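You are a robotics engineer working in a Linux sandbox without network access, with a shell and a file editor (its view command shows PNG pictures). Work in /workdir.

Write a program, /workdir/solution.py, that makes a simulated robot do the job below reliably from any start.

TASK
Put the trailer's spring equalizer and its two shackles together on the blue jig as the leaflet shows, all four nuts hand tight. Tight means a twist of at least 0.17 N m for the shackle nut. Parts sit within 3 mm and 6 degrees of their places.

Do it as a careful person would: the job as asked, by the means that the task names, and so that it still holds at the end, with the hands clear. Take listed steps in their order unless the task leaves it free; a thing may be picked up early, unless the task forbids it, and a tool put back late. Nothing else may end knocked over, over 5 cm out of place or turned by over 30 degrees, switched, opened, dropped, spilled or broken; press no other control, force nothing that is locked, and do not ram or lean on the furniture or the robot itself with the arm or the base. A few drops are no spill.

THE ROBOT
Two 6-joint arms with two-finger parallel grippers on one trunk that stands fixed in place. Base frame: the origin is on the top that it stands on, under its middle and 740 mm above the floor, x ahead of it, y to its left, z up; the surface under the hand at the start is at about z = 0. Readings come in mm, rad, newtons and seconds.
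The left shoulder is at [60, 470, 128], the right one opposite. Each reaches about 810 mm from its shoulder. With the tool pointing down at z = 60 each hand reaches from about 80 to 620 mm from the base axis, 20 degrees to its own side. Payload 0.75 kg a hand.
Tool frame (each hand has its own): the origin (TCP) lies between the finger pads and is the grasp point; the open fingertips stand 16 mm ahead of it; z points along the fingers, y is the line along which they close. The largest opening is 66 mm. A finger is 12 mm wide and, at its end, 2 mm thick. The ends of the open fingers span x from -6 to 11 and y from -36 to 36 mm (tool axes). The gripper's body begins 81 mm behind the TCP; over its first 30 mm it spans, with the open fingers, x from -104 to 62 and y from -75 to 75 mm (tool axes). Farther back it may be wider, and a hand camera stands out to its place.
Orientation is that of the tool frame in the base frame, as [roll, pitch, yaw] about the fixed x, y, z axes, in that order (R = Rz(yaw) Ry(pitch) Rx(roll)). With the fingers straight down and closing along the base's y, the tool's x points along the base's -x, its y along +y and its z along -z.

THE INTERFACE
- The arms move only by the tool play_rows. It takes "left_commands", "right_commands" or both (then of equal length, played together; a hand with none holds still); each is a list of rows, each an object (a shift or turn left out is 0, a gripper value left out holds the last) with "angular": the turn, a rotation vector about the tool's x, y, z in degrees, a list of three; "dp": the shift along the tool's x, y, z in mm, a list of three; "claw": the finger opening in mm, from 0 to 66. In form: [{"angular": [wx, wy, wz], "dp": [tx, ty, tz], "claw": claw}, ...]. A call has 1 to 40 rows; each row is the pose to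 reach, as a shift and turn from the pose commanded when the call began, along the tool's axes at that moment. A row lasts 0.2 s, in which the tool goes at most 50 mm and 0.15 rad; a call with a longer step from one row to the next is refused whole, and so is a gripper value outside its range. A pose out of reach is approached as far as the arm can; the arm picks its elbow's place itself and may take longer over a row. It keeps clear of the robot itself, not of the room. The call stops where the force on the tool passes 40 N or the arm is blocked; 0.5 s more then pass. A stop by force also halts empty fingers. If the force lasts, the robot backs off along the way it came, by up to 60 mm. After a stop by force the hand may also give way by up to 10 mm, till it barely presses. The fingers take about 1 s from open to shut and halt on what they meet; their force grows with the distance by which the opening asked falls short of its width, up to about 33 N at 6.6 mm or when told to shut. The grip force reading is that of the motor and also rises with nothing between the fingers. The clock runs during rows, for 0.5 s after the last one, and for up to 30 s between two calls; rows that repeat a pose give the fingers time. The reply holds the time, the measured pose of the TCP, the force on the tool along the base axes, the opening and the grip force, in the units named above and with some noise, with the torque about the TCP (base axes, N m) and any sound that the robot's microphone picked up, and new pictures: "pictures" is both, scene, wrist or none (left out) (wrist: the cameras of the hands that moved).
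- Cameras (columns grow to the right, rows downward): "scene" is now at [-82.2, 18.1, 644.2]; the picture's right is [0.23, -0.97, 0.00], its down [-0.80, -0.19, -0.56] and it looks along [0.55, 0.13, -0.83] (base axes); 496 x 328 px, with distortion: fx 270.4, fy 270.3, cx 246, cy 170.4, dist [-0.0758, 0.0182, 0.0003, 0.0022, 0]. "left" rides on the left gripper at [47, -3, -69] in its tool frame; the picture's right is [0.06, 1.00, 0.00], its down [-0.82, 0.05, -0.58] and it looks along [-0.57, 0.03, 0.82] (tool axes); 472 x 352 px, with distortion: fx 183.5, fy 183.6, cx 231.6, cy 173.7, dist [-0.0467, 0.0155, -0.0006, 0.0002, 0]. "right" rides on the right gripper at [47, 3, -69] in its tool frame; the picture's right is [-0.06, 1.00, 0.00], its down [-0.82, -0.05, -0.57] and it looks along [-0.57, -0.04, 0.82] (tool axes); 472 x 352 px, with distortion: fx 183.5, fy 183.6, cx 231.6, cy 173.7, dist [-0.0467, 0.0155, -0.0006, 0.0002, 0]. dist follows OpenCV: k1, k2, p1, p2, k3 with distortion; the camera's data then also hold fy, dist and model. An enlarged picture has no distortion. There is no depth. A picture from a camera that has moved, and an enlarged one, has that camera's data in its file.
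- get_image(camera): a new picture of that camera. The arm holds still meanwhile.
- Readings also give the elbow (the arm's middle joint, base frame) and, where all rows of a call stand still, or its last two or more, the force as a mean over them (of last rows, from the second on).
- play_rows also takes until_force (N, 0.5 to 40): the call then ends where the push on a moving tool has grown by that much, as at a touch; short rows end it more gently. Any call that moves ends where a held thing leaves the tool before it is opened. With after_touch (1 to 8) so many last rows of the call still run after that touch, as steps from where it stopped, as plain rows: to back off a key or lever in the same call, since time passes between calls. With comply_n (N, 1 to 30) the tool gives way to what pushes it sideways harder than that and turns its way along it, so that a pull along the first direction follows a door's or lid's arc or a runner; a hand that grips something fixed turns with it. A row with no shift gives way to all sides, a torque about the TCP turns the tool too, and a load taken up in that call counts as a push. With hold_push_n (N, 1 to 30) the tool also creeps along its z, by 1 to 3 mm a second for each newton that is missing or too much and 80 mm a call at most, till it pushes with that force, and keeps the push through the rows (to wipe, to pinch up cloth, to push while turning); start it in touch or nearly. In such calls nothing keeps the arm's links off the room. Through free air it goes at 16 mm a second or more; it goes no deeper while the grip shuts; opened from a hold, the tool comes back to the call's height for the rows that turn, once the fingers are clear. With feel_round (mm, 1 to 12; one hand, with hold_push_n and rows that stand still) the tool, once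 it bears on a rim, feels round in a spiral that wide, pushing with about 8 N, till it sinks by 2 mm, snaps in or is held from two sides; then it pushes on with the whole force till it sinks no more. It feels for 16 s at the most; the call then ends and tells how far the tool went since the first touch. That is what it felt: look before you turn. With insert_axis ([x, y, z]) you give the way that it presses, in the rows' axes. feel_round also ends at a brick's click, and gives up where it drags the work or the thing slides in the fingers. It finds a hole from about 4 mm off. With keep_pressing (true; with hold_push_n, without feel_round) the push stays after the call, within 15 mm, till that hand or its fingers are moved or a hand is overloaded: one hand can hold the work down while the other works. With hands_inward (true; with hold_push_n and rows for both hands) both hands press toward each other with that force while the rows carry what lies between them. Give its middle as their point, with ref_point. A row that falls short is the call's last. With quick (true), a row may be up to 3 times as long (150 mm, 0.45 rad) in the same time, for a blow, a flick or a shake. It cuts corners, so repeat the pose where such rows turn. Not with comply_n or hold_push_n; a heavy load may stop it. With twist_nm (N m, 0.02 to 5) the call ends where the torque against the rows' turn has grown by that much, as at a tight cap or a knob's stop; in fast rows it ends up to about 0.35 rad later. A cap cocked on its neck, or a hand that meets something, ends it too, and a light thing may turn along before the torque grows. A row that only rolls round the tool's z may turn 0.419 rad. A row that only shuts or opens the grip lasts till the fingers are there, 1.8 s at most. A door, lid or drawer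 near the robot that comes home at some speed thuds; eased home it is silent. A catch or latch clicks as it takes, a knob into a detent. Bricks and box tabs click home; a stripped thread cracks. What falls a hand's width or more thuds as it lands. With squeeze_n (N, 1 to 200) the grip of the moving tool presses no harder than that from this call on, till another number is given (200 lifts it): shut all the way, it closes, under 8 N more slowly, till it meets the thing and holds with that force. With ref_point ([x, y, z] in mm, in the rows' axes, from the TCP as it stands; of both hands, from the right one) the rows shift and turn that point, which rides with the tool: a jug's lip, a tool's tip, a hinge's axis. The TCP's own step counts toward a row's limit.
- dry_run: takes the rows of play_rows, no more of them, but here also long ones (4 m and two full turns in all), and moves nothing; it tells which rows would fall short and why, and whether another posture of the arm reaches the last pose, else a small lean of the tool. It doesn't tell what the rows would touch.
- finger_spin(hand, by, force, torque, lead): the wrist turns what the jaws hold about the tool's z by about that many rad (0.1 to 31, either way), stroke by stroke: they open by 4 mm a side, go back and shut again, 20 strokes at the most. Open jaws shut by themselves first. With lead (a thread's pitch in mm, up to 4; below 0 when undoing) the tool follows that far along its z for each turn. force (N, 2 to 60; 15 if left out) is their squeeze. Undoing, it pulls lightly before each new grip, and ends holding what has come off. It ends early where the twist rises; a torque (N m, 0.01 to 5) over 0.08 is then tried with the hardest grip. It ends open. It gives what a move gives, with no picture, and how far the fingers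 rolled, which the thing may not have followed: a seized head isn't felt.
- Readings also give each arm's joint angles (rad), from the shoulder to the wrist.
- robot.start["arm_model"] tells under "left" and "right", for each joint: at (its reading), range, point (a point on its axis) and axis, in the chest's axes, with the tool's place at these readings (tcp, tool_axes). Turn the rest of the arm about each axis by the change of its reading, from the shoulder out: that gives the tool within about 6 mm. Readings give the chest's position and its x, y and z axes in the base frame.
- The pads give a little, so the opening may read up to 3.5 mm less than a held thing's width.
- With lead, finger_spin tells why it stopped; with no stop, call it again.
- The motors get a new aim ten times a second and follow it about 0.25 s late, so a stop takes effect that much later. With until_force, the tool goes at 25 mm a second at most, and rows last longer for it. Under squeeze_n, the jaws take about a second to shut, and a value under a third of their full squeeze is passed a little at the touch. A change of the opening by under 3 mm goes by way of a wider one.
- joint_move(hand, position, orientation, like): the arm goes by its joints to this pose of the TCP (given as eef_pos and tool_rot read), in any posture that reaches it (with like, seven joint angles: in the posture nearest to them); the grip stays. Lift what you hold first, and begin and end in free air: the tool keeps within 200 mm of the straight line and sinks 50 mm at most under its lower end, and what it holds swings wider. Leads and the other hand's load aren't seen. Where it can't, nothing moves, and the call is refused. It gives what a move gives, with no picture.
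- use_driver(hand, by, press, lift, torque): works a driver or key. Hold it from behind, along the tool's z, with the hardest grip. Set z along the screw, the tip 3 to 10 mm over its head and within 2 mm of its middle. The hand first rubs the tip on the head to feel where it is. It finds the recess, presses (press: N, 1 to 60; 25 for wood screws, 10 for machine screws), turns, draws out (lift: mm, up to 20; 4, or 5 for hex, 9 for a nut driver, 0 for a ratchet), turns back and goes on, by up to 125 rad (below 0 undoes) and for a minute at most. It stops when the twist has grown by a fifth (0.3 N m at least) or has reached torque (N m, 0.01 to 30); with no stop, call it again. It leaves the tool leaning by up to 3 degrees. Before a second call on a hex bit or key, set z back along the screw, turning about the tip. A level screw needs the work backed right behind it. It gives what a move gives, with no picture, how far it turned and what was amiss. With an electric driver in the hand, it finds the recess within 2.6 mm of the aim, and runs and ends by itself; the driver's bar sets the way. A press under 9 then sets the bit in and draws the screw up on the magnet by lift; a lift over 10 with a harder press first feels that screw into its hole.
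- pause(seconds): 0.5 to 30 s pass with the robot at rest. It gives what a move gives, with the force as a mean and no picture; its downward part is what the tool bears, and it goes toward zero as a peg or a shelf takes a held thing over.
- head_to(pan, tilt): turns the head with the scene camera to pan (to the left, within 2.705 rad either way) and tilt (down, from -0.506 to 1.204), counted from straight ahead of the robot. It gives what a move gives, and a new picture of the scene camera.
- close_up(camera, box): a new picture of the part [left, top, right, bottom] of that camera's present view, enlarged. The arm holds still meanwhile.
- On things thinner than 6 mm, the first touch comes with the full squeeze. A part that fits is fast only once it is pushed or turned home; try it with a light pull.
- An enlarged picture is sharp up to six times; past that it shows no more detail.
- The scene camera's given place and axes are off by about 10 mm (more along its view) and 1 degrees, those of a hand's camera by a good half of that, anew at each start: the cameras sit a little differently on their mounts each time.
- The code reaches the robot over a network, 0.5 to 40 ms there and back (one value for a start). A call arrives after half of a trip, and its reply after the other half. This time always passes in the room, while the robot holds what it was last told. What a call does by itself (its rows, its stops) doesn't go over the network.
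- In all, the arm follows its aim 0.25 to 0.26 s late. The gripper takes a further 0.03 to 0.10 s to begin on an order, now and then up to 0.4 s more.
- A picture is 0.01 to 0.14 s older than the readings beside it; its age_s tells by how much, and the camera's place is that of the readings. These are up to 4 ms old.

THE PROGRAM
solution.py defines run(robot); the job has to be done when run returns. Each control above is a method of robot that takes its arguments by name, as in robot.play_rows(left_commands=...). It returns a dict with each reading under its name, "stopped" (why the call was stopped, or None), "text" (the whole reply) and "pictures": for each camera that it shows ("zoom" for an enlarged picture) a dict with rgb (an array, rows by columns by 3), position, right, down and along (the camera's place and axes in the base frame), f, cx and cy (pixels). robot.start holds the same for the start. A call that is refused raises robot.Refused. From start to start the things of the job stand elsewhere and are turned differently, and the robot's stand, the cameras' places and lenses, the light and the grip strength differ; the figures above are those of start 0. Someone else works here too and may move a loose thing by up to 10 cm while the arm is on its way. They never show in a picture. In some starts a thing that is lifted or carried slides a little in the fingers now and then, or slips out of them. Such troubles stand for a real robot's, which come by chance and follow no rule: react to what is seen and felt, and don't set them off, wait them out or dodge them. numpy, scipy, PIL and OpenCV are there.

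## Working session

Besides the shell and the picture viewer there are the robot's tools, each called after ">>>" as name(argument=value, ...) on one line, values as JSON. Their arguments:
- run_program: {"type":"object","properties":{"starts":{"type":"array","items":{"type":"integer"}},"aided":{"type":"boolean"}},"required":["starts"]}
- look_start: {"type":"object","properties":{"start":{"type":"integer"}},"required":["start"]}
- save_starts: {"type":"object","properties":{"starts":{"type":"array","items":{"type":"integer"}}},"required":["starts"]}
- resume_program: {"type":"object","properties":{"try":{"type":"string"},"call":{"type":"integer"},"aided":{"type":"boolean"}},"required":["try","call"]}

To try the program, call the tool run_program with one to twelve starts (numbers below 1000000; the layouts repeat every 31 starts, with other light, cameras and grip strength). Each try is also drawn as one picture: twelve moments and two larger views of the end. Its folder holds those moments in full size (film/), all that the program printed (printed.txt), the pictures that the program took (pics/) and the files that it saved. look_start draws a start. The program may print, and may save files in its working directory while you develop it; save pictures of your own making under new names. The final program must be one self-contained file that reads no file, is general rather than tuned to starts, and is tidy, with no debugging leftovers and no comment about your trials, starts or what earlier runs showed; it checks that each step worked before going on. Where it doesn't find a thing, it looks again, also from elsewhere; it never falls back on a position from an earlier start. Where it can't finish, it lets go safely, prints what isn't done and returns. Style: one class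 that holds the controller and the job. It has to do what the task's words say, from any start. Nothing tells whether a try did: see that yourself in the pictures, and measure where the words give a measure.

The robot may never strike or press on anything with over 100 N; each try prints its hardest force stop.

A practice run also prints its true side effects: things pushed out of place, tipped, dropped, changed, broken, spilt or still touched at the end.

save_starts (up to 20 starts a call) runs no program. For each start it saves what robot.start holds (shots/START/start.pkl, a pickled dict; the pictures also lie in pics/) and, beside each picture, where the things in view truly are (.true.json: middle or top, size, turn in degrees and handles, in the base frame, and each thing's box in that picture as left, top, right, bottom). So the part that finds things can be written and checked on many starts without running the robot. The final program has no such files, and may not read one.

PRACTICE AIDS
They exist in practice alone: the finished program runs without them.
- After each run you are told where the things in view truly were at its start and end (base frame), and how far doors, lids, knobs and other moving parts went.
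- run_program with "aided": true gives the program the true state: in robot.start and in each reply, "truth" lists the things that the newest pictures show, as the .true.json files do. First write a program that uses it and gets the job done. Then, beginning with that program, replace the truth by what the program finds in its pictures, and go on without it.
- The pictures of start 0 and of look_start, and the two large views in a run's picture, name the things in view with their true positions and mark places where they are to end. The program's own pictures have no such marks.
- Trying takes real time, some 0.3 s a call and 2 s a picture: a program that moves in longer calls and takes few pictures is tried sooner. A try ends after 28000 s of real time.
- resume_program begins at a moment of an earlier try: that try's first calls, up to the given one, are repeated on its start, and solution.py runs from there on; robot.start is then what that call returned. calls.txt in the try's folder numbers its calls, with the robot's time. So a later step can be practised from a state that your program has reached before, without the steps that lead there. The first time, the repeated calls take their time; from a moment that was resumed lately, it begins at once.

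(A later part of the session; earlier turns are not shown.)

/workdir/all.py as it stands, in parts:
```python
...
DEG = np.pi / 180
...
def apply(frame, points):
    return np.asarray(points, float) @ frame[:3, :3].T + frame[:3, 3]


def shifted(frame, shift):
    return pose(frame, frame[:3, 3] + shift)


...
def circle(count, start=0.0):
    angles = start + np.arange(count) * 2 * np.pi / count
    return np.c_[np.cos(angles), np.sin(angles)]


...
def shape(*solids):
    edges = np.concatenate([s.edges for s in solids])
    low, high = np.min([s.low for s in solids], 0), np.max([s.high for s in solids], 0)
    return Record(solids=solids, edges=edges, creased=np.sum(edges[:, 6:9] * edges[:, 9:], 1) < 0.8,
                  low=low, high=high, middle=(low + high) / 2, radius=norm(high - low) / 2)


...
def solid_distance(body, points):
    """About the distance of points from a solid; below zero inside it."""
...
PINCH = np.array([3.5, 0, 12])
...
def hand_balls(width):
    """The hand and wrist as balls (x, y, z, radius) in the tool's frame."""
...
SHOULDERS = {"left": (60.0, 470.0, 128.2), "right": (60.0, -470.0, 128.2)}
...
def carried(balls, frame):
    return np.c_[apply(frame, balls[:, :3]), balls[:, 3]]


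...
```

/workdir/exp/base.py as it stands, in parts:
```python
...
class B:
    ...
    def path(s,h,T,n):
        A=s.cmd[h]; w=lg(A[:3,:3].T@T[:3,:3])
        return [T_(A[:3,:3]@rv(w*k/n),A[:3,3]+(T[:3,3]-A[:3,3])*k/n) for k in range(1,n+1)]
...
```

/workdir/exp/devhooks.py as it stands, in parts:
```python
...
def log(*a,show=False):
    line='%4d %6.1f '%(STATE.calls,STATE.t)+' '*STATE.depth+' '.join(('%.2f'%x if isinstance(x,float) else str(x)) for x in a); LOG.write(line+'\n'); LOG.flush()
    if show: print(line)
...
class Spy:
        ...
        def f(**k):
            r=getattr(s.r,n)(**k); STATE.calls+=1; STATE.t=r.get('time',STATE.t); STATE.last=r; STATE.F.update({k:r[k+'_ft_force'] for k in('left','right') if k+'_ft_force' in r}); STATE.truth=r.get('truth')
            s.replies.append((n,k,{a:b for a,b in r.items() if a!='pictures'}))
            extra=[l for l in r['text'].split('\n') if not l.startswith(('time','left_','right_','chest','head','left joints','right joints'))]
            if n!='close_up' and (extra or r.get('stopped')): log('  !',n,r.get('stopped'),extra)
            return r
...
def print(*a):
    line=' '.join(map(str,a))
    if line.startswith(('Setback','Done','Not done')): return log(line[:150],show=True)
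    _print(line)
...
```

```bash
cd /workdir && cat exp/dry3.py; cat exp/t9.py; cat dev.py; cat exp/devhooks.py; cat exp/full.py; cat build.py
```

```text
from dev import *
import re
from collections import Counter
D=[]; C=Counter()
for f in glob.glob('runs/032_*/dry.pkl'):
    for name,mast,claw,width,F,t in pickle.load(open(f,'rb')):
        m=re.search(r"\(row (\d+): ([^;]*); short by ([\d.]+)",t); C[(mast,m.group(2) if m else t[:20])]+=1
        if m and 'body' in m.group(2) and int(m.group(1))>3:
            k=int(m.group(1))-3; fr=shifted(F[k],unit(F[0][:3,3]-F[1][:3,3])*min(15,float(m.group(3))))
            if name=='left': M=np.diag([1,-1,1,1.]); fr=M@fr@M
            D.append(Record(mast=mast,claw=claw,width=round(width),f=fr,short=float(m.group(3)),name=name,q=angles_for(inv(pose(None,SHOULDERS['right']))@fr)))
if __name__=='__main__':
    print(C); print(np.percentile([d.short for d in D],[0,5,25,50,75,95,100]))
    im=np.full((700,1500,3),255,np.uint8)
    for k,w in enumerate(('claw','width',None)):
        for d in D:
            if d.mast: continue
            B=carried(hand_balls(getattr(d,w) if w else 66),d.f)[:120]; r=norm(B[:,:2]-[60,-470],axis=1)
            for rr,z in zip(r,B[:,2]):
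                if rr<166 and z<220: im[int(680-z*3)%700,int(k*500+rr*3)]=0
        for r in range(0,166,20): cv2.putText(im,str(r),(k*500+r*3,698),0,.35,(0,0,255))
        for z in range(0,220,20): cv2.putText(im,str(z),(k*500,680-z*3),0,.35,(0,0,255))
    cv2.imwrite('pics/a.png',im)
def run(robot):
    import re
    a=Assembler(robot); a.withdraw(); rng=np.random.default_rng(int(abs(robot.start['left_eef_pos'][1]*1000+robot.start['right_eef_pos'][0]*77))); t0=time.time(); res=[]
    while time.time()-t0<330:
        arm=a.arms[int(rng.random()<.7)]; s=1 if arm.name=='right' else -1; mast=rng.random()<.2
        c=np.array((0,0,0) if mast else (60,-470*s,0)); hd=s*(rng.uniform(-110,30) if mast else rng.uniform(-25,125))*DEG
        z=rng.choice([7,11,16,16,25,35,50,70,95]); claw=int(rng.choice([14,30,44,44,66])); yaw=np.clip(rng.normal(0,60),-160,160)*DEG
        R=turn(Z*hd)@turn(np.array([rng.uniform(-25,25),rng.uniform(-5,55),0])*DEG)@turn(Z*yaw)@turn(Y*np.pi)
        rr=np.arange(260,30,-15); F=np.array([pose(R,c+[r*np.cos(hd),r*np.sin(hd),z])@pose(None,-PINCH) for r in rr])
        q=angles_for(inv(arm.shoulder)@F)
        if not within_limits(q[:6]).all() or carried(hand_balls(claw),F[0])[:,2].min()<-8: continue
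        frames=np.r_[tool_at(np.linspace(arm.aim,q[0],4)[1:]),inv(arm.shoulder)@F[1:]]
        rows=[{'dp':st[:3,3].tolist(),'angular':(turn_vector(st)/DEG).tolist(),'claw':claw} for st in inv(tool_at(arm.aim))@frames]
        try: t=robot.dry_run(**{arm.name+'_commands':rows})['text']
        except robot.Refused as e: t='refused '+str(e)
        res.append((arm.name,mast,claw,arm.width,F,t))
        if len(res)%60==0:
            for x in a.arms: a.grip(x,int(rng.choice([14,44,66])))
    pickle.dump(res,open('dry.pkl','wb')); print(len(res))
import glob,pickle,time,sys
_src=''.join(open(f).read() for f in sorted(glob.glob('/workdir/src/[a-y]_*.py')))
exec(compile(_src,'/workdir/all.py','exec')); open('/workdir/all.py','w').write(_src)
from mont import mont
np.set_printoptions(precision=2,suppress=True,linewidth=170)
def draw(view,items,scale=2,screens=None,gain=1.0):
    im=cv2.resize(np.clip(view.rgb[...,::-1]*gain,0,255).astype(np.uint8),None,fx=scale,fy=scale,interpolation=cv2.INTER_CUBIC)
    for k,(form,fr,*col) in enumerate(items):
        _,px,_=outline(view,form,fr,view.screens if screens is None else screens)
        for u,v in (px+0.5)*scale-0.5:
            im[int(round(v)),int(round(u))]=col[0] if col else (0,0,255)
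    return im
def shape_ba(make,par,obs,iters=5,reach=1.5,fixed=(),spread=(5,5,5,.05,.05,.05),verbose=True,psig=1.0):
    """obs: list of Record(views, frame); make(**par)->shape. Edge counts must not depend on par: nearest-sample matching is used."""
    from scipy.spatial import cKDTree
    names=[k for k in par if k not in fixed]
    for it in range(iters):
        S=make(**par); Ss=[make(**{**par,k:par[k]+0.01}) for k in names]
        D=[]
        for s2 in Ss:
            if len(s2.edges)==len(S.edges): D.append((s2.edges[:,:3]-S.edges[:,:3])/0.01)
            else:
                j=cKDTree(np.c_[s2.edges[:,:3],s2.edges[:,3:]*20]).query(np.c_[S.edges[:,:3],S.edges[:,3:]*20])[1]
                d=s2.edges[j,:3]-S.edges[:,:3]; d-=S.edges[:,3:6]*np.sum(d*S.edges[:,3:6],1)[:,None]; D.append(d/0.01)
        D=np.array(D); tree=cKDTree(S.edges[:,:3])
        H=np.eye(len(names))/psig**2; g=np.zeros(len(names)); sc=[]
        for o in obs:
            r=fit(o.views,[(S,np.eye(4))],o.frame,getattr(o,'spread',spread),reach,rounds=2,expected=getattr(o,'expected',None)); o.frame=r.frame; o.score=r.score; sc.append(r.score)
            A=np.zeros((6+len(names),)*2); b=np.zeros(6+len(names)); A[:6,:6]=np.diag(1/np.square(getattr(o,'spread',spread)))
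            if hasattr(o,'expected'): b[:6]=A[:6,:6]@gap(o.frame,o.expected)
            for v in o.views:
                P,px,n=outline(v,S,o.frame,v.screens)
                if len(P)<5: continue
                scale=v.f/((P-v.frame[:3,3])@v.frame[:3,2])
                sl=np.c_[n,-np.sum(n*(px-v.centre),1)/v.f]@v.frame[:3,:3].T*scale[:,None]
                idx=tree.query(apply(inv(o.frame),P))[1]
                J=np.c_[sl,np.cross(P-o.frame[:3,3],sl),np.einsum('kij,ij->ik',D[:,idx],sl@o.frame[:3,:3])]
                span=np.clip(reach*np.median(scale),2.5,30)
                off,w=edges_near(v,px,n,span); wd=np.maximum(span*0.35,np.maximum(.6,.12*scale))
                be=w*np.exp(-.5*(off/wd[:,None])**2); tot=be.sum(1)+1e-9; tr=tot/(tot+.25)/(3*wd)**2
                A+=J.T@(J*tr[:,None]); b+=J.T@(tr*(be*off).sum(1)/tot)
            K=A[6:,:6]@inv(A[:6,:6]); H+=A[6:,6:]-K@A[:6,6:]; g+=b[6:]-K@b[:6]
        d=np.linalg.solve(H,g)*1.3
        for k,x in zip(names,d): par[k]+=x
    if verbose: print('score %.2f'%np.mean(sc),{k:(round(float(par[k]),2),round(float(s),2)) for k,s in zip(names,np.sqrt(np.diag(inv(H))))})
    return par
def state(run,n):
    import io,zlib
    class U(pickle.Unpickler):
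        def persistent_load(s,n): return next(k for k in KINDS if k.name==n)
    ns=sorted(int(f.split('/')[-1][:-4]) for f in glob.glob(f'/workdir/runs/{run}/state/*.pkl')); n=max(k for k in ns if k<=n)
    a=Assembler.__new__(Assembler); vars(a).update(U(io.BytesIO(zlib.decompress(open(f'/workdir/runs/{run}/state/{n}.pkl','rb').read()))).load()); return a


# ---------------- dev hooks
import pickle, time, os, traceback, base64, zlib
np.set_printoptions(precision=1, suppress=True, linewidth=200, sign=' ', floatmode='fixed')
LOG=open('log.txt','w'); STATE=Record(t=0,n=0,calls=0,last=None,views=[],depth=0,F={})
def log(*a,show=False):
    line='%4d %6.1f '%(STATE.calls,STATE.t)+' '*STATE.depth+' '.join(('%.2f'%x if isinstance(x,float) else str(x)) for x in a); LOG.write(line+'\n'); LOG.flush()
    if show: print(line)
def g6(a,b): return gap(a,b)*[1,1,1,57.3,57.3,57.3]
_search=search
def search(views,members,guesses,*a,**k):
    t=time.process_time(); r=_search(views,members,guesses,*a,**k)
    if getattr(STATE,'quiet',False): return r
    import sys; who=sys._getframe(1).f_code.co_name+'<'+sys._getframe(2).f_code.co_name
    v=views[0]; im=(255*(np.clip(v.rgb[...,::-1],0,255)/255)**.75).astype(np.uint8).copy()
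    for form,local in members:
        for u,w in outline(v,form,r.frame@local,v.screens)[1]: im[int(round(w)),int(round(u))]=(0,0,255)
    cv2.putText(im,'%d %s %.2f'%(STATE.n,who,r.score),(3,14),0,.5,(255,0,255),1); os.makedirs('fit',exist_ok=True); cv2.imwrite('fit/%03d.png'%STATE.n,im)
    log('fit#%d'%STATE.n,who,r.score,r.count,g6(guesses[0],r.frame),'cpu',time.process_time()-t); STATE.n+=1
    return r
class Spy:
    def __init__(s,r): s.r=r; s.start=r.start; s.Refused=r.Refused; s.replies=[]
    def __getattr__(s,n):
        def f(**k):
            r=getattr(s.r,n)(**k); STATE.calls+=1; STATE.t=r.get('time',STATE.t); STATE.last=r; STATE.F.update({k:r[k+'_ft_force'] for k in('left','right') if k+'_ft_force' in r}); STATE.truth=r.get('truth')
            s.replies.append((n,k,{a:b for a,b in r.items() if a!='pictures'}))
            extra=[l for l in r['text'].split('\n') if not l.startswith(('time','left_','right_','chest','head','left joints','right joints'))]
            if n!='close_up' and (extra or r.get('stopped')): log('  !',n,r.get('stopped'),extra)
            return r
        return f
def trace(cls,*names):
    for n in names:
        def w(self,*a,_f=getattr(cls,n),_n=n,**k):
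            c=STATE.calls; STATE.depth+=1
            try: r=_f(self,*a,**k)
            finally: STATE.depth-=1
            arm=a[0] if a and hasattr(a[0],'sag') else None
            log(_n,'calls',STATE.calls-c,'->',r if isinstance(r,(float,bool,str,np.bool_)) else '',*((arm.name[0],apply(tool_of(arm),PINCH),'w',arm.width,'F',np.array(STATE.F.get(arm.name,0)),'sag',(arm.sag*1000).round().astype(int)) if arm else ()))
            return r
        setattr(cls,n,w)
KIND={'link':LINK,'bushing':BUSHING,'equalizer':EQUALIZER,'strap':STRAP,'washer':WASHER,'nut':NUT}
def truth_origin(things): return np.array(max([t['centre'] for t in things if 'strap' in t['name']],key=lambda c:c[1]))*[1,1,0]+[-55,175,0]
def truth_parts(things):
    J=truth_origin(things); out=[]
    for t in things:
        k=KIND[t['name'].split()[-1]]; R=turn(Z*(t['yaw']+(90 if k is not NUT else 0))*DEG)
        out.append(Record(kind=k,seat=None,tilt=t['tilt'],frame=pose(R,np.array(t['centre'])-J)@pose(None,{'link':[0,0,-41.5],'equalizer':[-20,0,0]}.get(k.name,[0,0,0]))))
    return out
def dump_state(a,name):
    d={k:v for k,v in vars(a).items() if k not in('robot','lenses') and not callable(v)}
    d['lenses']={k:{**v,'rgb':np.zeros(v['rgb'].shape,np.uint8)} for k,v in a.lenses.items()}
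    class P(pickle.Pickler):
        def persistent_id(s,o): return next((k.name for k in KINDS if k is o),None)
    import io; b=io.BytesIO(); P(b).dump(d); os.makedirs('state',exist_ok=True); open(f'state/{STATE.calls}.pkl','wb').write(zlib.compress(b.getvalue())); log('STATE',name)
def load_state(cls,robot,blob):
    import io
    class U(pickle.Unpickler):
        def persistent_load(s,n): return KIND[n]
    a=cls.__new__(cls); vars(a).update(U(io.BytesIO(zlib.decompress(zlib.decompress(base64.b64decode(blob))))).load()); a.robot=robot
    a.take_readings(robot.pause(seconds=.5)); return a
_print=print
def print(*a):
    line=' '.join(map(str,a))
    if line.startswith(('Setback','Done','Not done')): return log(line[:150],show=True)
    _print(line)
_find_parts=find_parts
def find_parts(view,sorts,table):
    STATE.quiet=True; t=time.process_time(); F=_find_parts(view,sorts,table); STATE.quiet=False
    if sorts:
        im=np.clip(view.rgb[...,::-1]*1.2,0,255).astype(np.uint8).copy()
        for p in F:
            for u,w in outline(view,p.kind.shape,p.frame)[1]: im[int(round(w)),int(round(u))]=(0,0,255)
        os.makedirs('fit',exist_ok=True); cv2.imwrite('fit/%03d.jpg'%STATE.n,im); log('parts#%d'%STATE.n,'cpu',time.process_time()-t,'; '.join('%s %.2f %s %d'%(p.kind.name[:2],p.merit,p.frame[:3,3].round().astype(int),np.arccos(min(1,abs(p.frame[2,2])))/DEG) for p in F)); STATE.n+=1
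    return F
def _truth(a,part):
    tr=[t for t in (STATE.truth or []) if part.kind.name in t['name']]; m=apply(part.frame,part.kind.shape.middle)
    if not tr: return None
    J=np.r_[(np.round((inv(a.base)[:2,3]-[355,-35])/50)*50+[355,-35]),0]; t=min(tr,key=lambda t:norm(t['centre']-J-m))
    return 'true %s %s %s'%((t['centre']-J).round().astype(int),t['yaw'],t['tilt'])
def _hook(name,after=None,before=None):
    f=getattr(Assembler,name)
    def w(self,*a,**k):
        if before: before(self,*a)
        r=f(self,*a,**k)
        if after: after(self,r,*a)
        return r
    setattr(Assembler,name,w)
_hook('attempt',before=lambda a,step:dump_state(a,step.__name__))
_hook('deliver',before=lambda a,arm,*r:dump_state(a,'held'))
_hook('take_hold',before=lambda a,p:log('PLAN',p.part.kind.name,p.arm.name,p.part.frame[:3,3],'->',*((p.seat.frame[:3,3],'' if p.seat.final else 'stopover') if hasattr(p,'seat') else ('tow',(p.moves[-1]@p.part.frame)[:3,3])),'tilt',angle_between(p.grip.frame[:3,2],-Z)/DEG,'cost',p.cost))
_hook('locate',after=lambda a,r,arm,part:log('LOCATED',apply(part.frame,part.kind.shape.middle),'tilt',np.arccos(min(1,abs(part.frame[2,2])))/DEG,_truth(a,part)))
_hook('measure_held',after=lambda a,r,arm:log('HELD',apply(arm.held.frame,arm.held.kind.shape.middle),'tilt',np.arccos(min(1,abs(arm.held.frame[2,2])))/DEG,'in',arm.in_hand[:3,3],'w',arm.width,_truth(a,arm.held)))
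_hook('check_seat',after=lambda a,r,arm,part,seat:log('SEAT',part.kind.name,r,part.seat is seat,part.frame[:3,3]-seat.frame[:3,3],np.array(misfit(part,seat.seen))*[1,1,57.3],_truth(a,part),show=part.seat is not seat))
_hook('roll',after=lambda a,r,arm,ang:log('roll',ang,r,'q6',arm.angles[5],'M',arm.torque,'w',arm.width))
trace(Assembler,'settle','lower','straight','travel','grip','calibrate','release','slip_over','regrip','twist','jiggle','ease_down','onto_bushings')
def begin(robot):
    robot=Spy(robot); t=robot.start['time']
    return load_state(Assembler,robot,BLOBS[min(BLOBS,key=lambda k:abs(k-t))]) if t>5 else Assembler(robot)
def run(robot):
    a=begin(robot)
    try: a.work()
    except Exception: log(traceback.format_exc()[-500:],show=True)
    pickle.dump(a.robot.replies,open('replies.pkl','wb'))
import sys,glob,base64,zlib,dis,builtins,re
src=''.join(open(f).read() for f in sorted(glob.glob('/workdir/src/[a-y]*.py' if len(sys.argv)>1 else '/workdir/src/*.py')))
if len(sys.argv)>1:
    src+=open('/workdir/exp/devhooks.py').read()
    if len(sys.argv)>2:
        B={}
        for f in sys.argv[2:]:
            run,n=f.split(':'); t=[float(l.split()[1]) for l in open(f'/workdir/runs/{run}/log.txt') if l.split()[0]==n and 'STATE' in l][-1]
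            B[t]=base64.b64encode(zlib.compress(open(f'/workdir/runs/{run}/state/{n}.pkl','rb').read()))
        src+='BLOBS=%r\n'%B
    else: src+='BLOBS={}\n'
    src+=open(sys.argv[1]).read()
code=compile(src,'solution.py','exec')
def walk(c):
    yield c
    for k in c.co_consts:
        if hasattr(k,'co_code'): yield from walk(k)
defined={i.argval for i in dis.get_instructions(code) if i.opname in('STORE_NAME','STORE_GLOBAL')}|set(dir(builtins))
used={i.argval for c in walk(code) for i in dis.get_instructions(c) if i.opname in('LOAD_GLOBAL',)}
if used-defined: print('UNDEFINED',used-defined)
attrs=set(re.findall(r'self\.(\w+)\(',src))-set(re.findall(r'    def (\w+)',src))
if attrs: print('NO METHOD',attrs)
open('/workdir/solution.py','w').write(src)
```

```bash
cd /workdir && cat > /tmp/p.py <<'E'
import sys; sys.path.insert(0,'exp')
from dry3 import *
im=np.full((1000,1500,3),255,np.uint8)
Ds=[d for d in D if not d.mast]
print(len(Ds),len(D))
for k,(z0,z1) in enumerate([(0,15),(15,35),(35,60),(60,85),(85,110),(110,140)]):
    ox,oy=250+500*(k%3),250+500*(k//3)
    for d in Ds:
        B=carried(hand_balls(d.width),d.f)[:120]; P=B[(B[:,2]>z0)&(B[:,2]<z1),:2]-[60,-470]
        for x,y in P:
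            if max(abs(x),abs(y))<160: im[int(oy-y*1.5),int(ox+x*1.5)]=0
    for r in (60,80,100,120): cv2.circle(im,(ox,oy),int(r*1.5),(0,0,255),1)
    cv2.putText(im,str((z0,z1)),(ox-240,oy-230),0,.5,(255,0,0))
cv2.imwrite('pics/a.png',im)
E
./py /tmp/p.py
```

```text
1959 2218
```

View /workdir/pics/a.png

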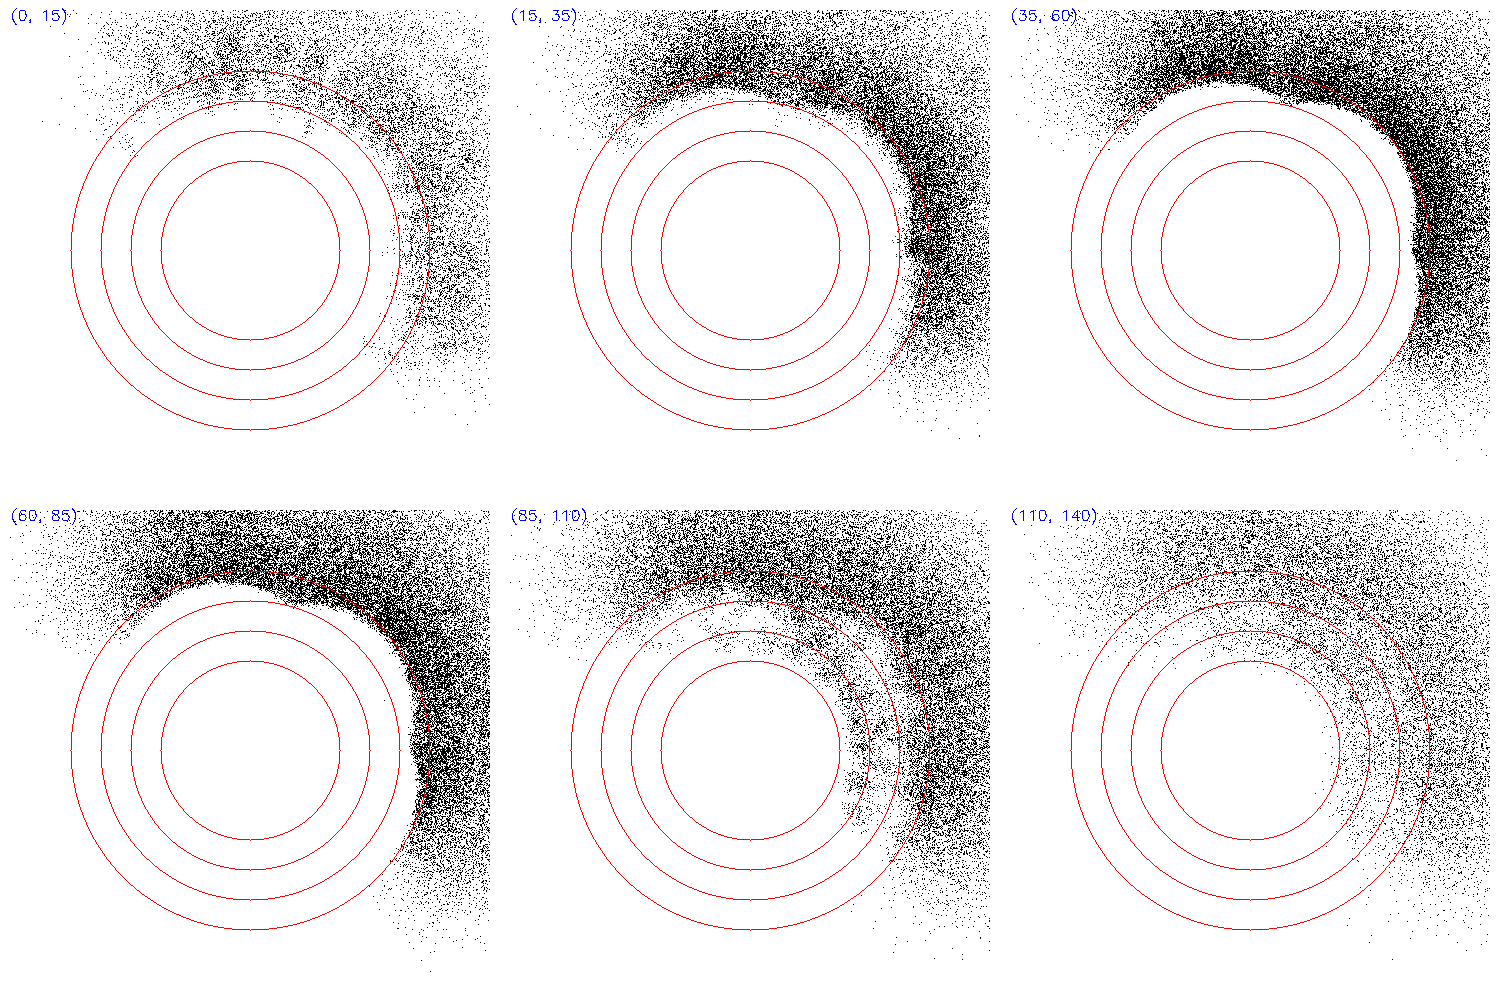

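```bash
cd /workdir && cat > /tmp/p.py <<'E'
import sys; sys.path.insert(0,'exp')
from dry3 import *
M=np.diag([1,-1,1,1.])
for d in D:
    d.g=(M@d.f@M if d.name=='left' else d.f); d.rel=shifted(d.g,-np.r_[SHOULDERS[d.name][:2],0])
im=np.full((1000,1500,3),255,np.uint8)
Ds=[d for d in D if not d.mast]
for k,(z0,z1) in enumerate([(0,20),(20,35),(35,50),(50,65),(65,80),(80,95)]):
    ox,oy=250+500*(k%3),250+500*(k//3)
    for d in Ds:
        B=carried(hand_balls(d.width),d.rel)[:120]; P=B[(B[:,2]>z0)&(B[:,2]<z1),:2]
        for x,y in P:
            if max(abs(x),abs(y))<160: im[int(oy-y*1.5),int(ox+x*1.5)]=(0,0,0) if d.name=='right' else (200,80,0)
    for r in (60,80,100,120): cv2.circle(im,(ox,oy),int(r*1.5),(0,0,255),1)
    cv2.putText(im,str((z0,z1)),(ox-240,oy-230),0,.5,(255,0,0))
cv2.imwrite('pics/a.png',im)
E
./py /tmp/p.py
```

```text
(no output)
```

View /workdir/pics/a.png

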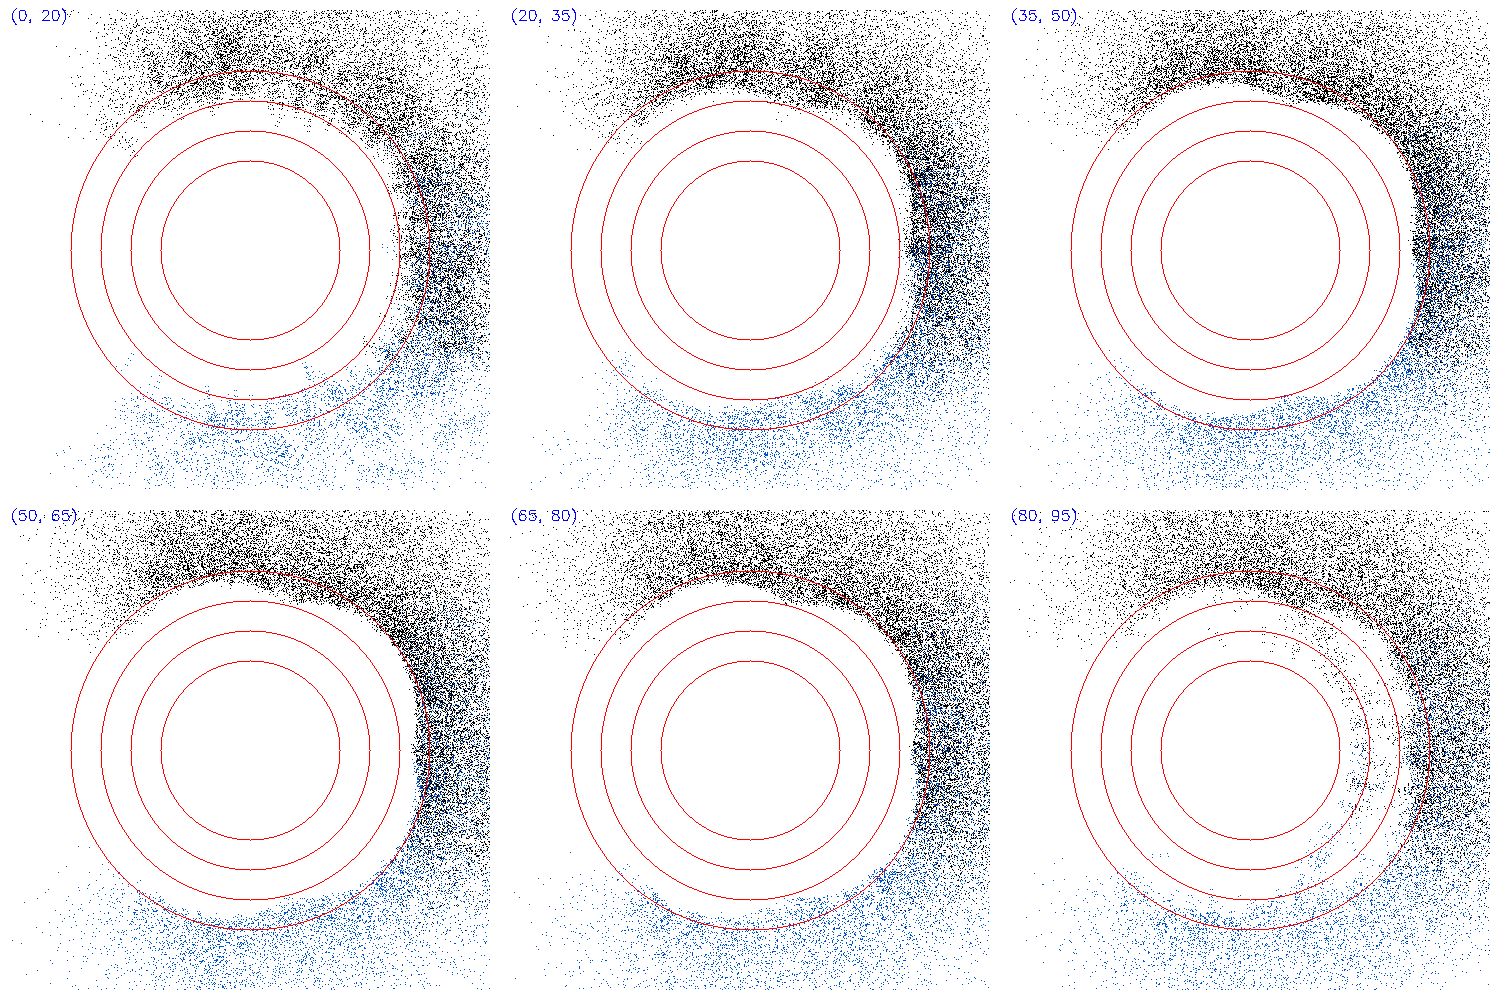

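```bash
cd /workdir && cat > exp/dry4.py <<'E'
import sys; sys.path.insert(0,'exp')
from dry3 import *
M=np.diag([1,-1,1,1.])
for d in D:
    d.g=(M@d.f@M if d.name=='left' else d.f); d.rel=shifted(d.g,-np.r_[SHOULDERS[d.name][:2],0])
Ds=[d for d in D if not d.mast and d.short<14.5]
F=np.array([d.rel for d in Ds]); W=np.array([d.width for d in Ds],float)
if __name__=='__main__':
    print(len(Ds))
    rng=np.random.default_rng(int(sys.argv[1]) if len(sys.argv)>1 else 0)
    def model(p,ns,nh,soft=0):
        S=p[:4*ns].reshape(-1,4); H=p[4*ns:].reshape(-1,5)
        S=np.r_[S,S*[1,-1,1,1]]; H=np.r_[H,H*[1,-1,1,1,-1]]
        loc=H[None,:,:3]+W[:,None,None]/2*H[None,:,4:5]*Y
        P=np.einsum('nij,nkj->nki',F[:,:3,:3],loc)+F[:,None,:3,3]
        d=(norm(P[:,:,None]-S[:,:3],axis=3)-H[:,3,None]-S[:,3]).reshape(len(F),-1)
        if soft: m=d.min(1); return m-soft*np.log(np.exp(-(d-m[:,None])/soft).sum(1))
        return d.min(1),d.argmin(1)
    S0=np.array([[50,35,40,55],[-20,55,40,55],[0,0,120,60],[30,0,40,60]],float)
    H0=np.array([[3,0,12,4,1],[0,8,-15,14,1],[0,14,-45,22,1],[0,45,-96,35,0],[52,0,-72,20,0],[-75,0,-118,35,0],[0,0,-150,42,0]],float)
    p=np.r_[S0.ravel(),H0.ravel()]; p0=p.copy(); sc=np.r_[np.full(S0.size,10.),np.tile([10,10,10,10,.1],len(H0))]
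    for soft in (2,0.7,0.2):
        p=least_squares(lambda p:np.r_[model(p,len(S0),len(H0),soft),(p-p0)/sc*.5],p,x_scale=sc,loss='soft_l1',max_nfev=25).x
        r,k=model(p,len(S0),len(H0)); print(soft,np.percentile(r,[0,1,5,25,50,75,95,99,100]))
    print(p[:S0.size].reshape(-1,4)); print(p[S0.size:].reshape(-1,5))
    print(Counter(((k//(2*len(S0)))%len(H0)).tolist()),Counter((k%len(S0)).tolist()))
E
time ./py exp/dry4.py
```

```text
1459
2 [-28.24 -22.42  -8.06  -1.21   0.25   1.97   4.59   7.23  42.4 ]
0.7 [-28.67 -22.9   -9.63  -1.43   0.05   1.53   4.11   6.57  42.19]
0.2 [-28.72 -22.95  -9.78  -1.47   0.02   1.49   4.01   6.54  42.56]
[[ 41.87  27.77  53.85  71.59]
 [-18.66  41.58  58.22  73.22]
 [  5.65  -0.86 119.44  53.51]
 [ 29.59  -0.    40.39  59.48]]
[[   6.08    2.05    8.24    5.58    0.99]
 [  -7.15   -3.55  -38.36   26.75    1.08]
 [  20.24   20.65  -40.22    5.89    1.03]
 [ -13.61   68.46 -172.05   76.83   -0.53]
 [  68.5     1.47 -124.5    24.53   -0.11]
 [ -74.58   -0.   -119.72   32.88    0.  ]
 [   0.      0.   -150.     42.     -0.  ]]
Counter({0: 948, 2: 361, 1: 113, 4: 27, 3: 10}) Counter({0: 984, 1: 463, 2: 12})
real	1m1.538s
user	0m49.100s
sys	0m12.055s
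```

```bash
cd /workdir && cat > /tmp/p.py <<'E'
import sys; sys.path.insert(0,'exp')
from dry4 import *
B=np.array([carried(hand_balls(d.width),d.rel) for d in Ds])
r=norm(B[...,:2],axis=2); th=np.abs(np.arctan2(B[...,1],B[...,0]))/DEG; z=B[...,2]
pz=np.array([apply(d.rel,PINCH)[2] for d in Ds]).round()
# which ball is innermost (fingers only below 90)
for zz in sorted(set(pz)):
    m=pz==zz
    rr=np.where(z[m,:120]<88,r[m,:120],999); k=rr.argmin(1); v=rr.min(1)
    print(zz,m.sum(),'finger r',np.percentile(v,[0,5,25,50,75,95,100]),'z',np.percentile(z[m][np.arange(m.sum()),k],[5,50,95]))
im=np.full((900,1500,3),255,np.uint8)
for i in range(len(Ds)):
    for k in range(B.shape[1]):
        g=0 if k<120 else 1 if k<132 else 2
        if r[i,k]-B[i,k,3]<160 and z[i,k]<290:
            col=(0,0,0) if k<132 else (0,0,255) if k==132 else (255,0,0) if k<136 else (0,160,0)
            if k<120 and k%60<6: col=(0,0,255)
            cv2.circle(im,(int(g*500+(r[i,k]-B[i,k,3])*3),int(880-z[i,k]*3)),int(k>=120),col,-1)
for g in range(3):
    for x in range(0,166,20): cv2.putText(im,str(x),(g*500+x*3,898),0,.35,(0,0,255))
    for x in range(0,290,20): cv2.putText(im,str(x),(g*500,880-x*3),0,.35,(0,0,255))
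cv2.imwrite('pics/a.png',im)
E
./py /tmp/p.py
```

```text
7.0 117 finger r [ 86.75  96.08 107.47 113.84 119.96 127.08 142.33] z [ 0.16 20.88 80.72]
11.0 155 finger r [ 93.34  98.58 108.05 114.51 119.15 126.29 147.63] z [ 4.63 28.04 83.23]
16.0 333 finger r [ 93.   100.79 108.72 113.08 118.12 124.37 128.39] z [11.6  32.99 83.32]
25.0 170 finger r [ 98.79 105.14 109.48 113.59 117.81 122.21 126.12] z [18.23 34.8  82.2 ]
35.0 171 finger r [101.07 107.07 110.52 114.38 117.39 119.84 163.33] z [29.61 55.33 86.  ]
50.0 171 finger r [102.05 105.82 110.89 115.21 117.8  119.87 121.07] z [47.66 64.67 86.25]
70.0 152 finger r [ 75.99 103.52 110.26 114.07 116.29 119.97 151.54] z [60.16 81.82 87.43]
95.0 190 finger r [ 75.34  85.98 106.62 113.83 118.05 999.   999.  ] z [74.81 86.98 91.93]
```

View /workdir/pics/a.png

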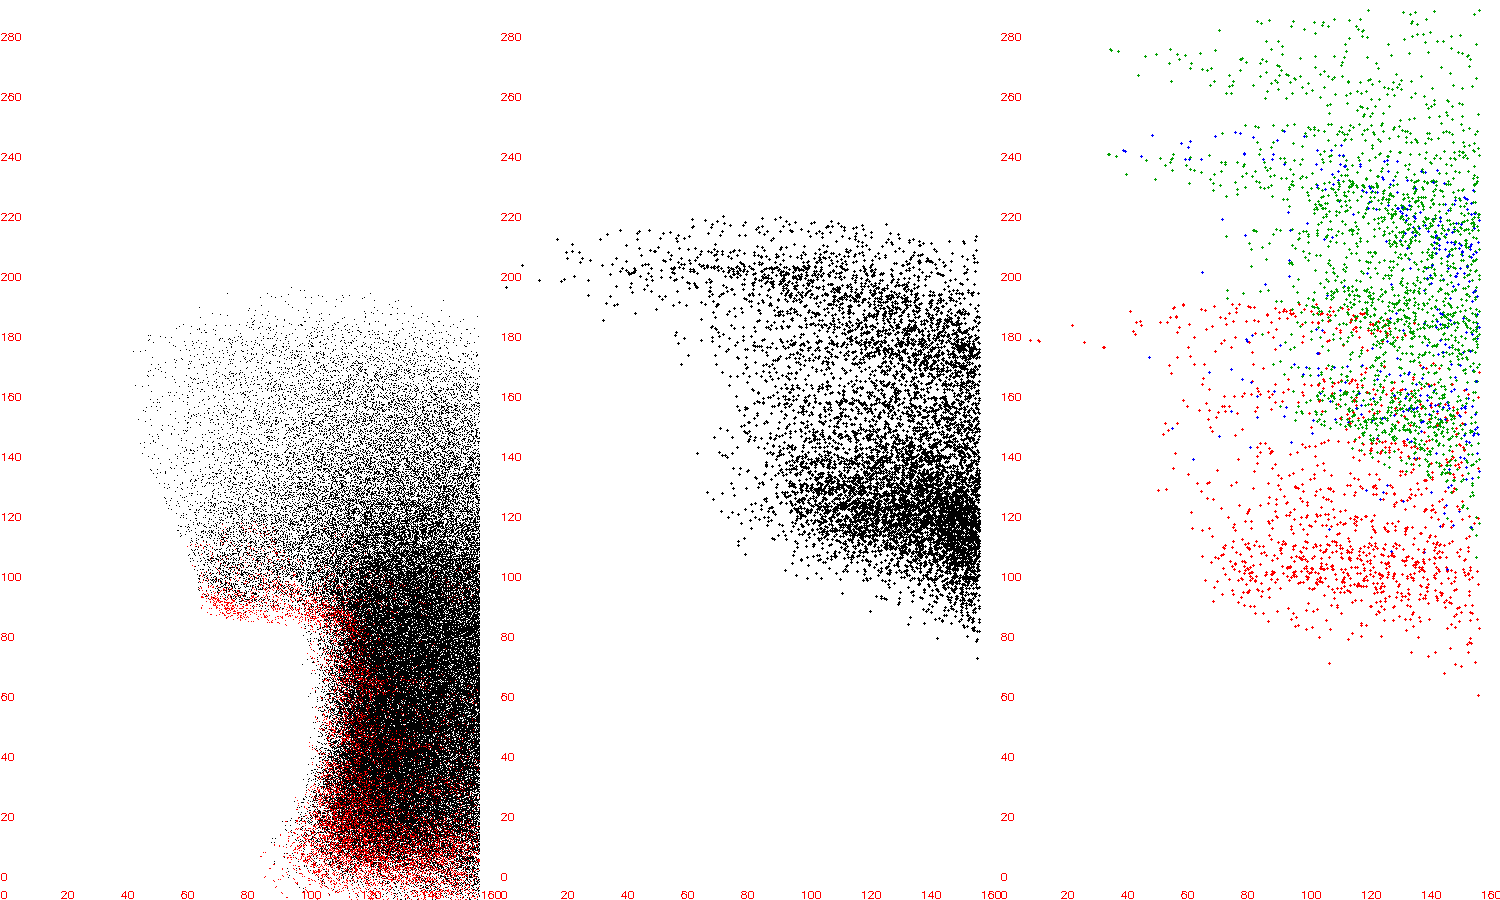

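```bash
cd /workdir && cat > /tmp/p.py <<'E'
import sys; sys.path.insert(0,'exp')
from dry4 import *
B=np.array([carried(hand_balls(d.width),d.rel) for d in Ds])
def body(p):
    half=np.array([p[0:2],p[2:4],[-60,20]]); core=np.r_[half,half[::-1]*[1,-1]]
    prof=np.array([(p[4],-10),(p[5],p[7]),(p[6],p[8])])
    return Record(planes=None,core=core,profile=prof,holes=(),low=np.r_[0,0,-10.],high=np.r_[0,0,p[8]])
def res(p):
    d=solid_distance(body(p),B[...,:3])-B[...,3]
    d[:,132:136]=99
    e=np.maximum(norm(B[...,:2],axis=2)-p[9],B[...,2]-p[10])-B[...,3]; e[:,132:136]=99
    return np.minimum(d,e).min(1),np.minimum(d,e).argmin(1),(e.min(1)<d.min(1))
p=np.array([60,40,-20,60,35,50,50,45,87,60,150.])
p=least_squares(lambda p:res(p)[0],p,loss='soft_l1',max_nfev=40,diff_step=1e-2).x
r,k,up=res(p); print(p,np.percentile(r,[0,1,5,25,50,75,95,99,100]),up.sum())
for i in np.argsort(-r)[:14]: print('%.1f'%r[i],k[i],up[i],Ds[i].name,Ds[i].width,Ds[i].short,apply(Ds[i].rel,PINCH),Ds[i].q)
rows=k%60//6
for j in range(10): m=(k<120)&(rows==j)&~up; print(j,m.sum(),np.percentile(r[m],[5,50,95]) if m.sum() else '')
E
time ./py /tmp/p.py
```

```text
[ 43.86  29.75 -19.02  45.67  33.93  67.73  67.2   35.98  87.48  51.52 141.66] [-9.87 -5.66 -3.19 -1.1  -0.03  1.11  5.8   8.1  20.8 ] 9
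20.8 126 False left 66 11.0 [-111.58 -161.14   35.  ] [ 2.6  -0.26  2.58 -0.48  0.98  0.24]
17.1 136 False right 66 8.0 [ 48.79 155.53  11.  ] [ 1.76 -0.28  2.7  -0.49  0.9   0.74]
12.5 128 False right 14 6.0 [ -2.72 160.98   7.  ] [ 1.75 -0.35  2.71 -0.18  0.8   0.42]
11.8 128 False right 66 13.0 [ 43.39 146.72  11.  ] [ 1.69 -0.31  2.71 -0.38  0.91  0.71]
11.4 128 False left 14 4.0 [158.83   7.35   7.  ] [-0.29 -0.33  2.71  0.26  0.83 -0.61]
10.0 129 False right 66 11.0 [ 36.17 146.61  11.  ] [ 0.85 -0.26  2.69  0.43  0.96 -1.01]
9.3 129 False right 44 12.0 [-48.62 144.01   7.  ] [ 1.51 -0.26  2.68  0.36  0.92 -0.96]
8.6 39 False left 66 14.0 [138.5  -67.34  16.  ] [ 0.52 -0.38  2.68 -0.06  0.88 -0.35]
8.5 129 False left 14 7.0 [  68.86 -129.88    7.  ] [ 1.2  -0.42  2.76 -0.12  0.8   0.43]
8.5 129 False right 14 4.0 [-12.82 143.43  11.  ] [ 1.89 -0.43  2.75 -0.22  0.85  0.64]
8.5 49 False right 44 11.0 [163.49 -28.76  11.  ] [-0.62 -0.2   2.64  0.4   0.97  1.72]
8.4 99 False right 14 12.0 [ 70.6  117.41  16.  ] [ 1.07 -0.5   2.76 -0.03  0.87 -0.25]
8.2 111 False left 44 7.0 [ 102.35 -105.51   16.  ] [ 1.07 -0.42  2.73 -0.25  0.89  0.56]
8.2 105 False right 14 11.0 [ 74.84 131.15  16.  ] [ 0.58 -0.24  2.65  0.41  1.02 -1.47]
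0 512 [-3.21 -0.28  2.06]
1 120 [-3.66  0.05  1.88]
2 140 [-2.38 -0.38  1.62]
3 145 [-2.4  -0.19  2.27]
4 112 [-2.76 -0.22  2.92]
5 71 [-3.82 -0.66  2.84]
6 253 [-2.83  1.42  6.74]
7 11 [-0.21  3.36  8.16]
8 24 [4.42 6.41 8.2 ]
9 4 [3.06 5.35 7.29]
real	0m17.511s
user	0m16.700s
sys	0m0.761s
```

```bash
cd /workdir && W=260 ./lg 031_start67 245 310 "PLAN|LOCATED|Setback|  ! |travel|settle|straight" | head -60
```

```text
 245 458.0 straight calls 1 -> l [10.3 72.7 63.5] w 21.10 F [-0.7 1.4 -2.5] sag [1 27 4 0 6 0]
 247 461.1 straight calls 1 -> l [10.0 73.1 121.8] w 33.00 F [-5.5 6.8 -5.2] sag [1 27 4 0 6 0]
 249 463.1 PLAN bushing left [-181.9 439.1 11.0] -> [-56.0 73.0 56.0] tilt 53.00 cost 13.07
 250 485.6 ! play_rows None ["left hand out of reach, approached as far as the arm can: row 20 (row 20: the arm would meet the robot's body; short by 12.0 mm and 0.0 rad)"]
 250 485.6 Setback: the left arm did not get there (out of reach).
 252 488.5 straight calls 1 -> l [-178.6 410.7 100.5] w 66.00 F [0.4 -0.6 1.8] sag [0 24 4 0 6 -2]
 254 493.6 travel calls 1 -> l [-30.7 507.3 269.5] w 66.00 F [1.2 -0.7 1.9] sag [-2 18 5 1 4 -5]
 268 494.6 PLAN bushing left [-181.8 439.2 11.0] -> [-56.0 73.0 56.0] tilt 53.00 cost 13.35
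 269 527.9 travel calls 1 -> l [-181.8 379.3 53.2] w 66.00 F [0.8 -0.1 -4.3] sag [0 18 5 0 2 0]
 270 527.9 LOCATED [-182.7 439.1 7.8] tilt 88.97 true [-182 438 11] 179.0 90
 271 529.4 ! play_rows None ["left hand out of reach, approached as far as the arm can: row 5 (row 5: the arm would meet the robot's body; short by 7.0 mm and 0.0 rad)"]
 271 529.4 Setback: the left arm did not get there (out of reach).
 273 532.3 straight calls 1 -> l [-181.0 410.7 70.4] w 43.90 F [1.0 1.3 -4.0] sag [0 18 5 0 2 0]
 275 537.1 travel calls 1 -> l [-31.1 507.3 268.0] w 43.90 F [-2.4 -1.0 -1.5] sag [-1 14 6 0 1 -2]
 289 538.2 PLAN bushing left [-181.8 439.2 11.0] -> [-56.0 73.0 56.0] tilt 53.00 cost 15.57
 290 571.7 ! play_rows stopped in row 18 (left hand): the arm was blocked (arm near the robot's body); the commanded pose is now the measured one ['stops so far: 1', "stopped in row 18 (left hand): the arm was blocked (arm near the robot's body); the commanded
 290 571.7 Setback: the left arm did not get there (stopped in row 18 (left hand): the arm was blocked (arm near the robot's body); the commanded pose is now the
 291 573.2 ! pause None ['stops so far: 1']
 292 574.5 ! play_rows None ['stops so far: 1']
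 292 574.5 straight calls 1 -> l [-168.6 408.0 78.7] w 66.00 F [1.0 -1.7 0.3] sag [-1 14 6 0 1 -2]
 293 575.3 ! joint_move None ['stops so far: 1']
 294 579.6 ! play_rows None ['stops so far: 1']
 294 579.6 travel calls 1 -> l [-29.2 509.4 267.9] w 66.00 F [-1.9 -0.4 -1.3] sag [1 12 5 -1 1 0]
 295 580.6 ! head_to None ['stops so far: 1']
 308 580.6 PLAN bushing left [-181.8 439.2 11.0] -> [-56.0 73.0 56.0] tilt 53.00 cost 15.85
 309 613.8 ! play_rows None ['stops so far: 1']
 309 613.8 travel calls 1 -> l [-182.2 380.5 52.7] w 66.00 F [0.9 0.5 -2.7] sag [2 15 5 -1 0 0]
 310 613.8 LOCATED [-182.7 439.4 7.6] tilt 88.98 true [-182 438 11] 179.0 90
```

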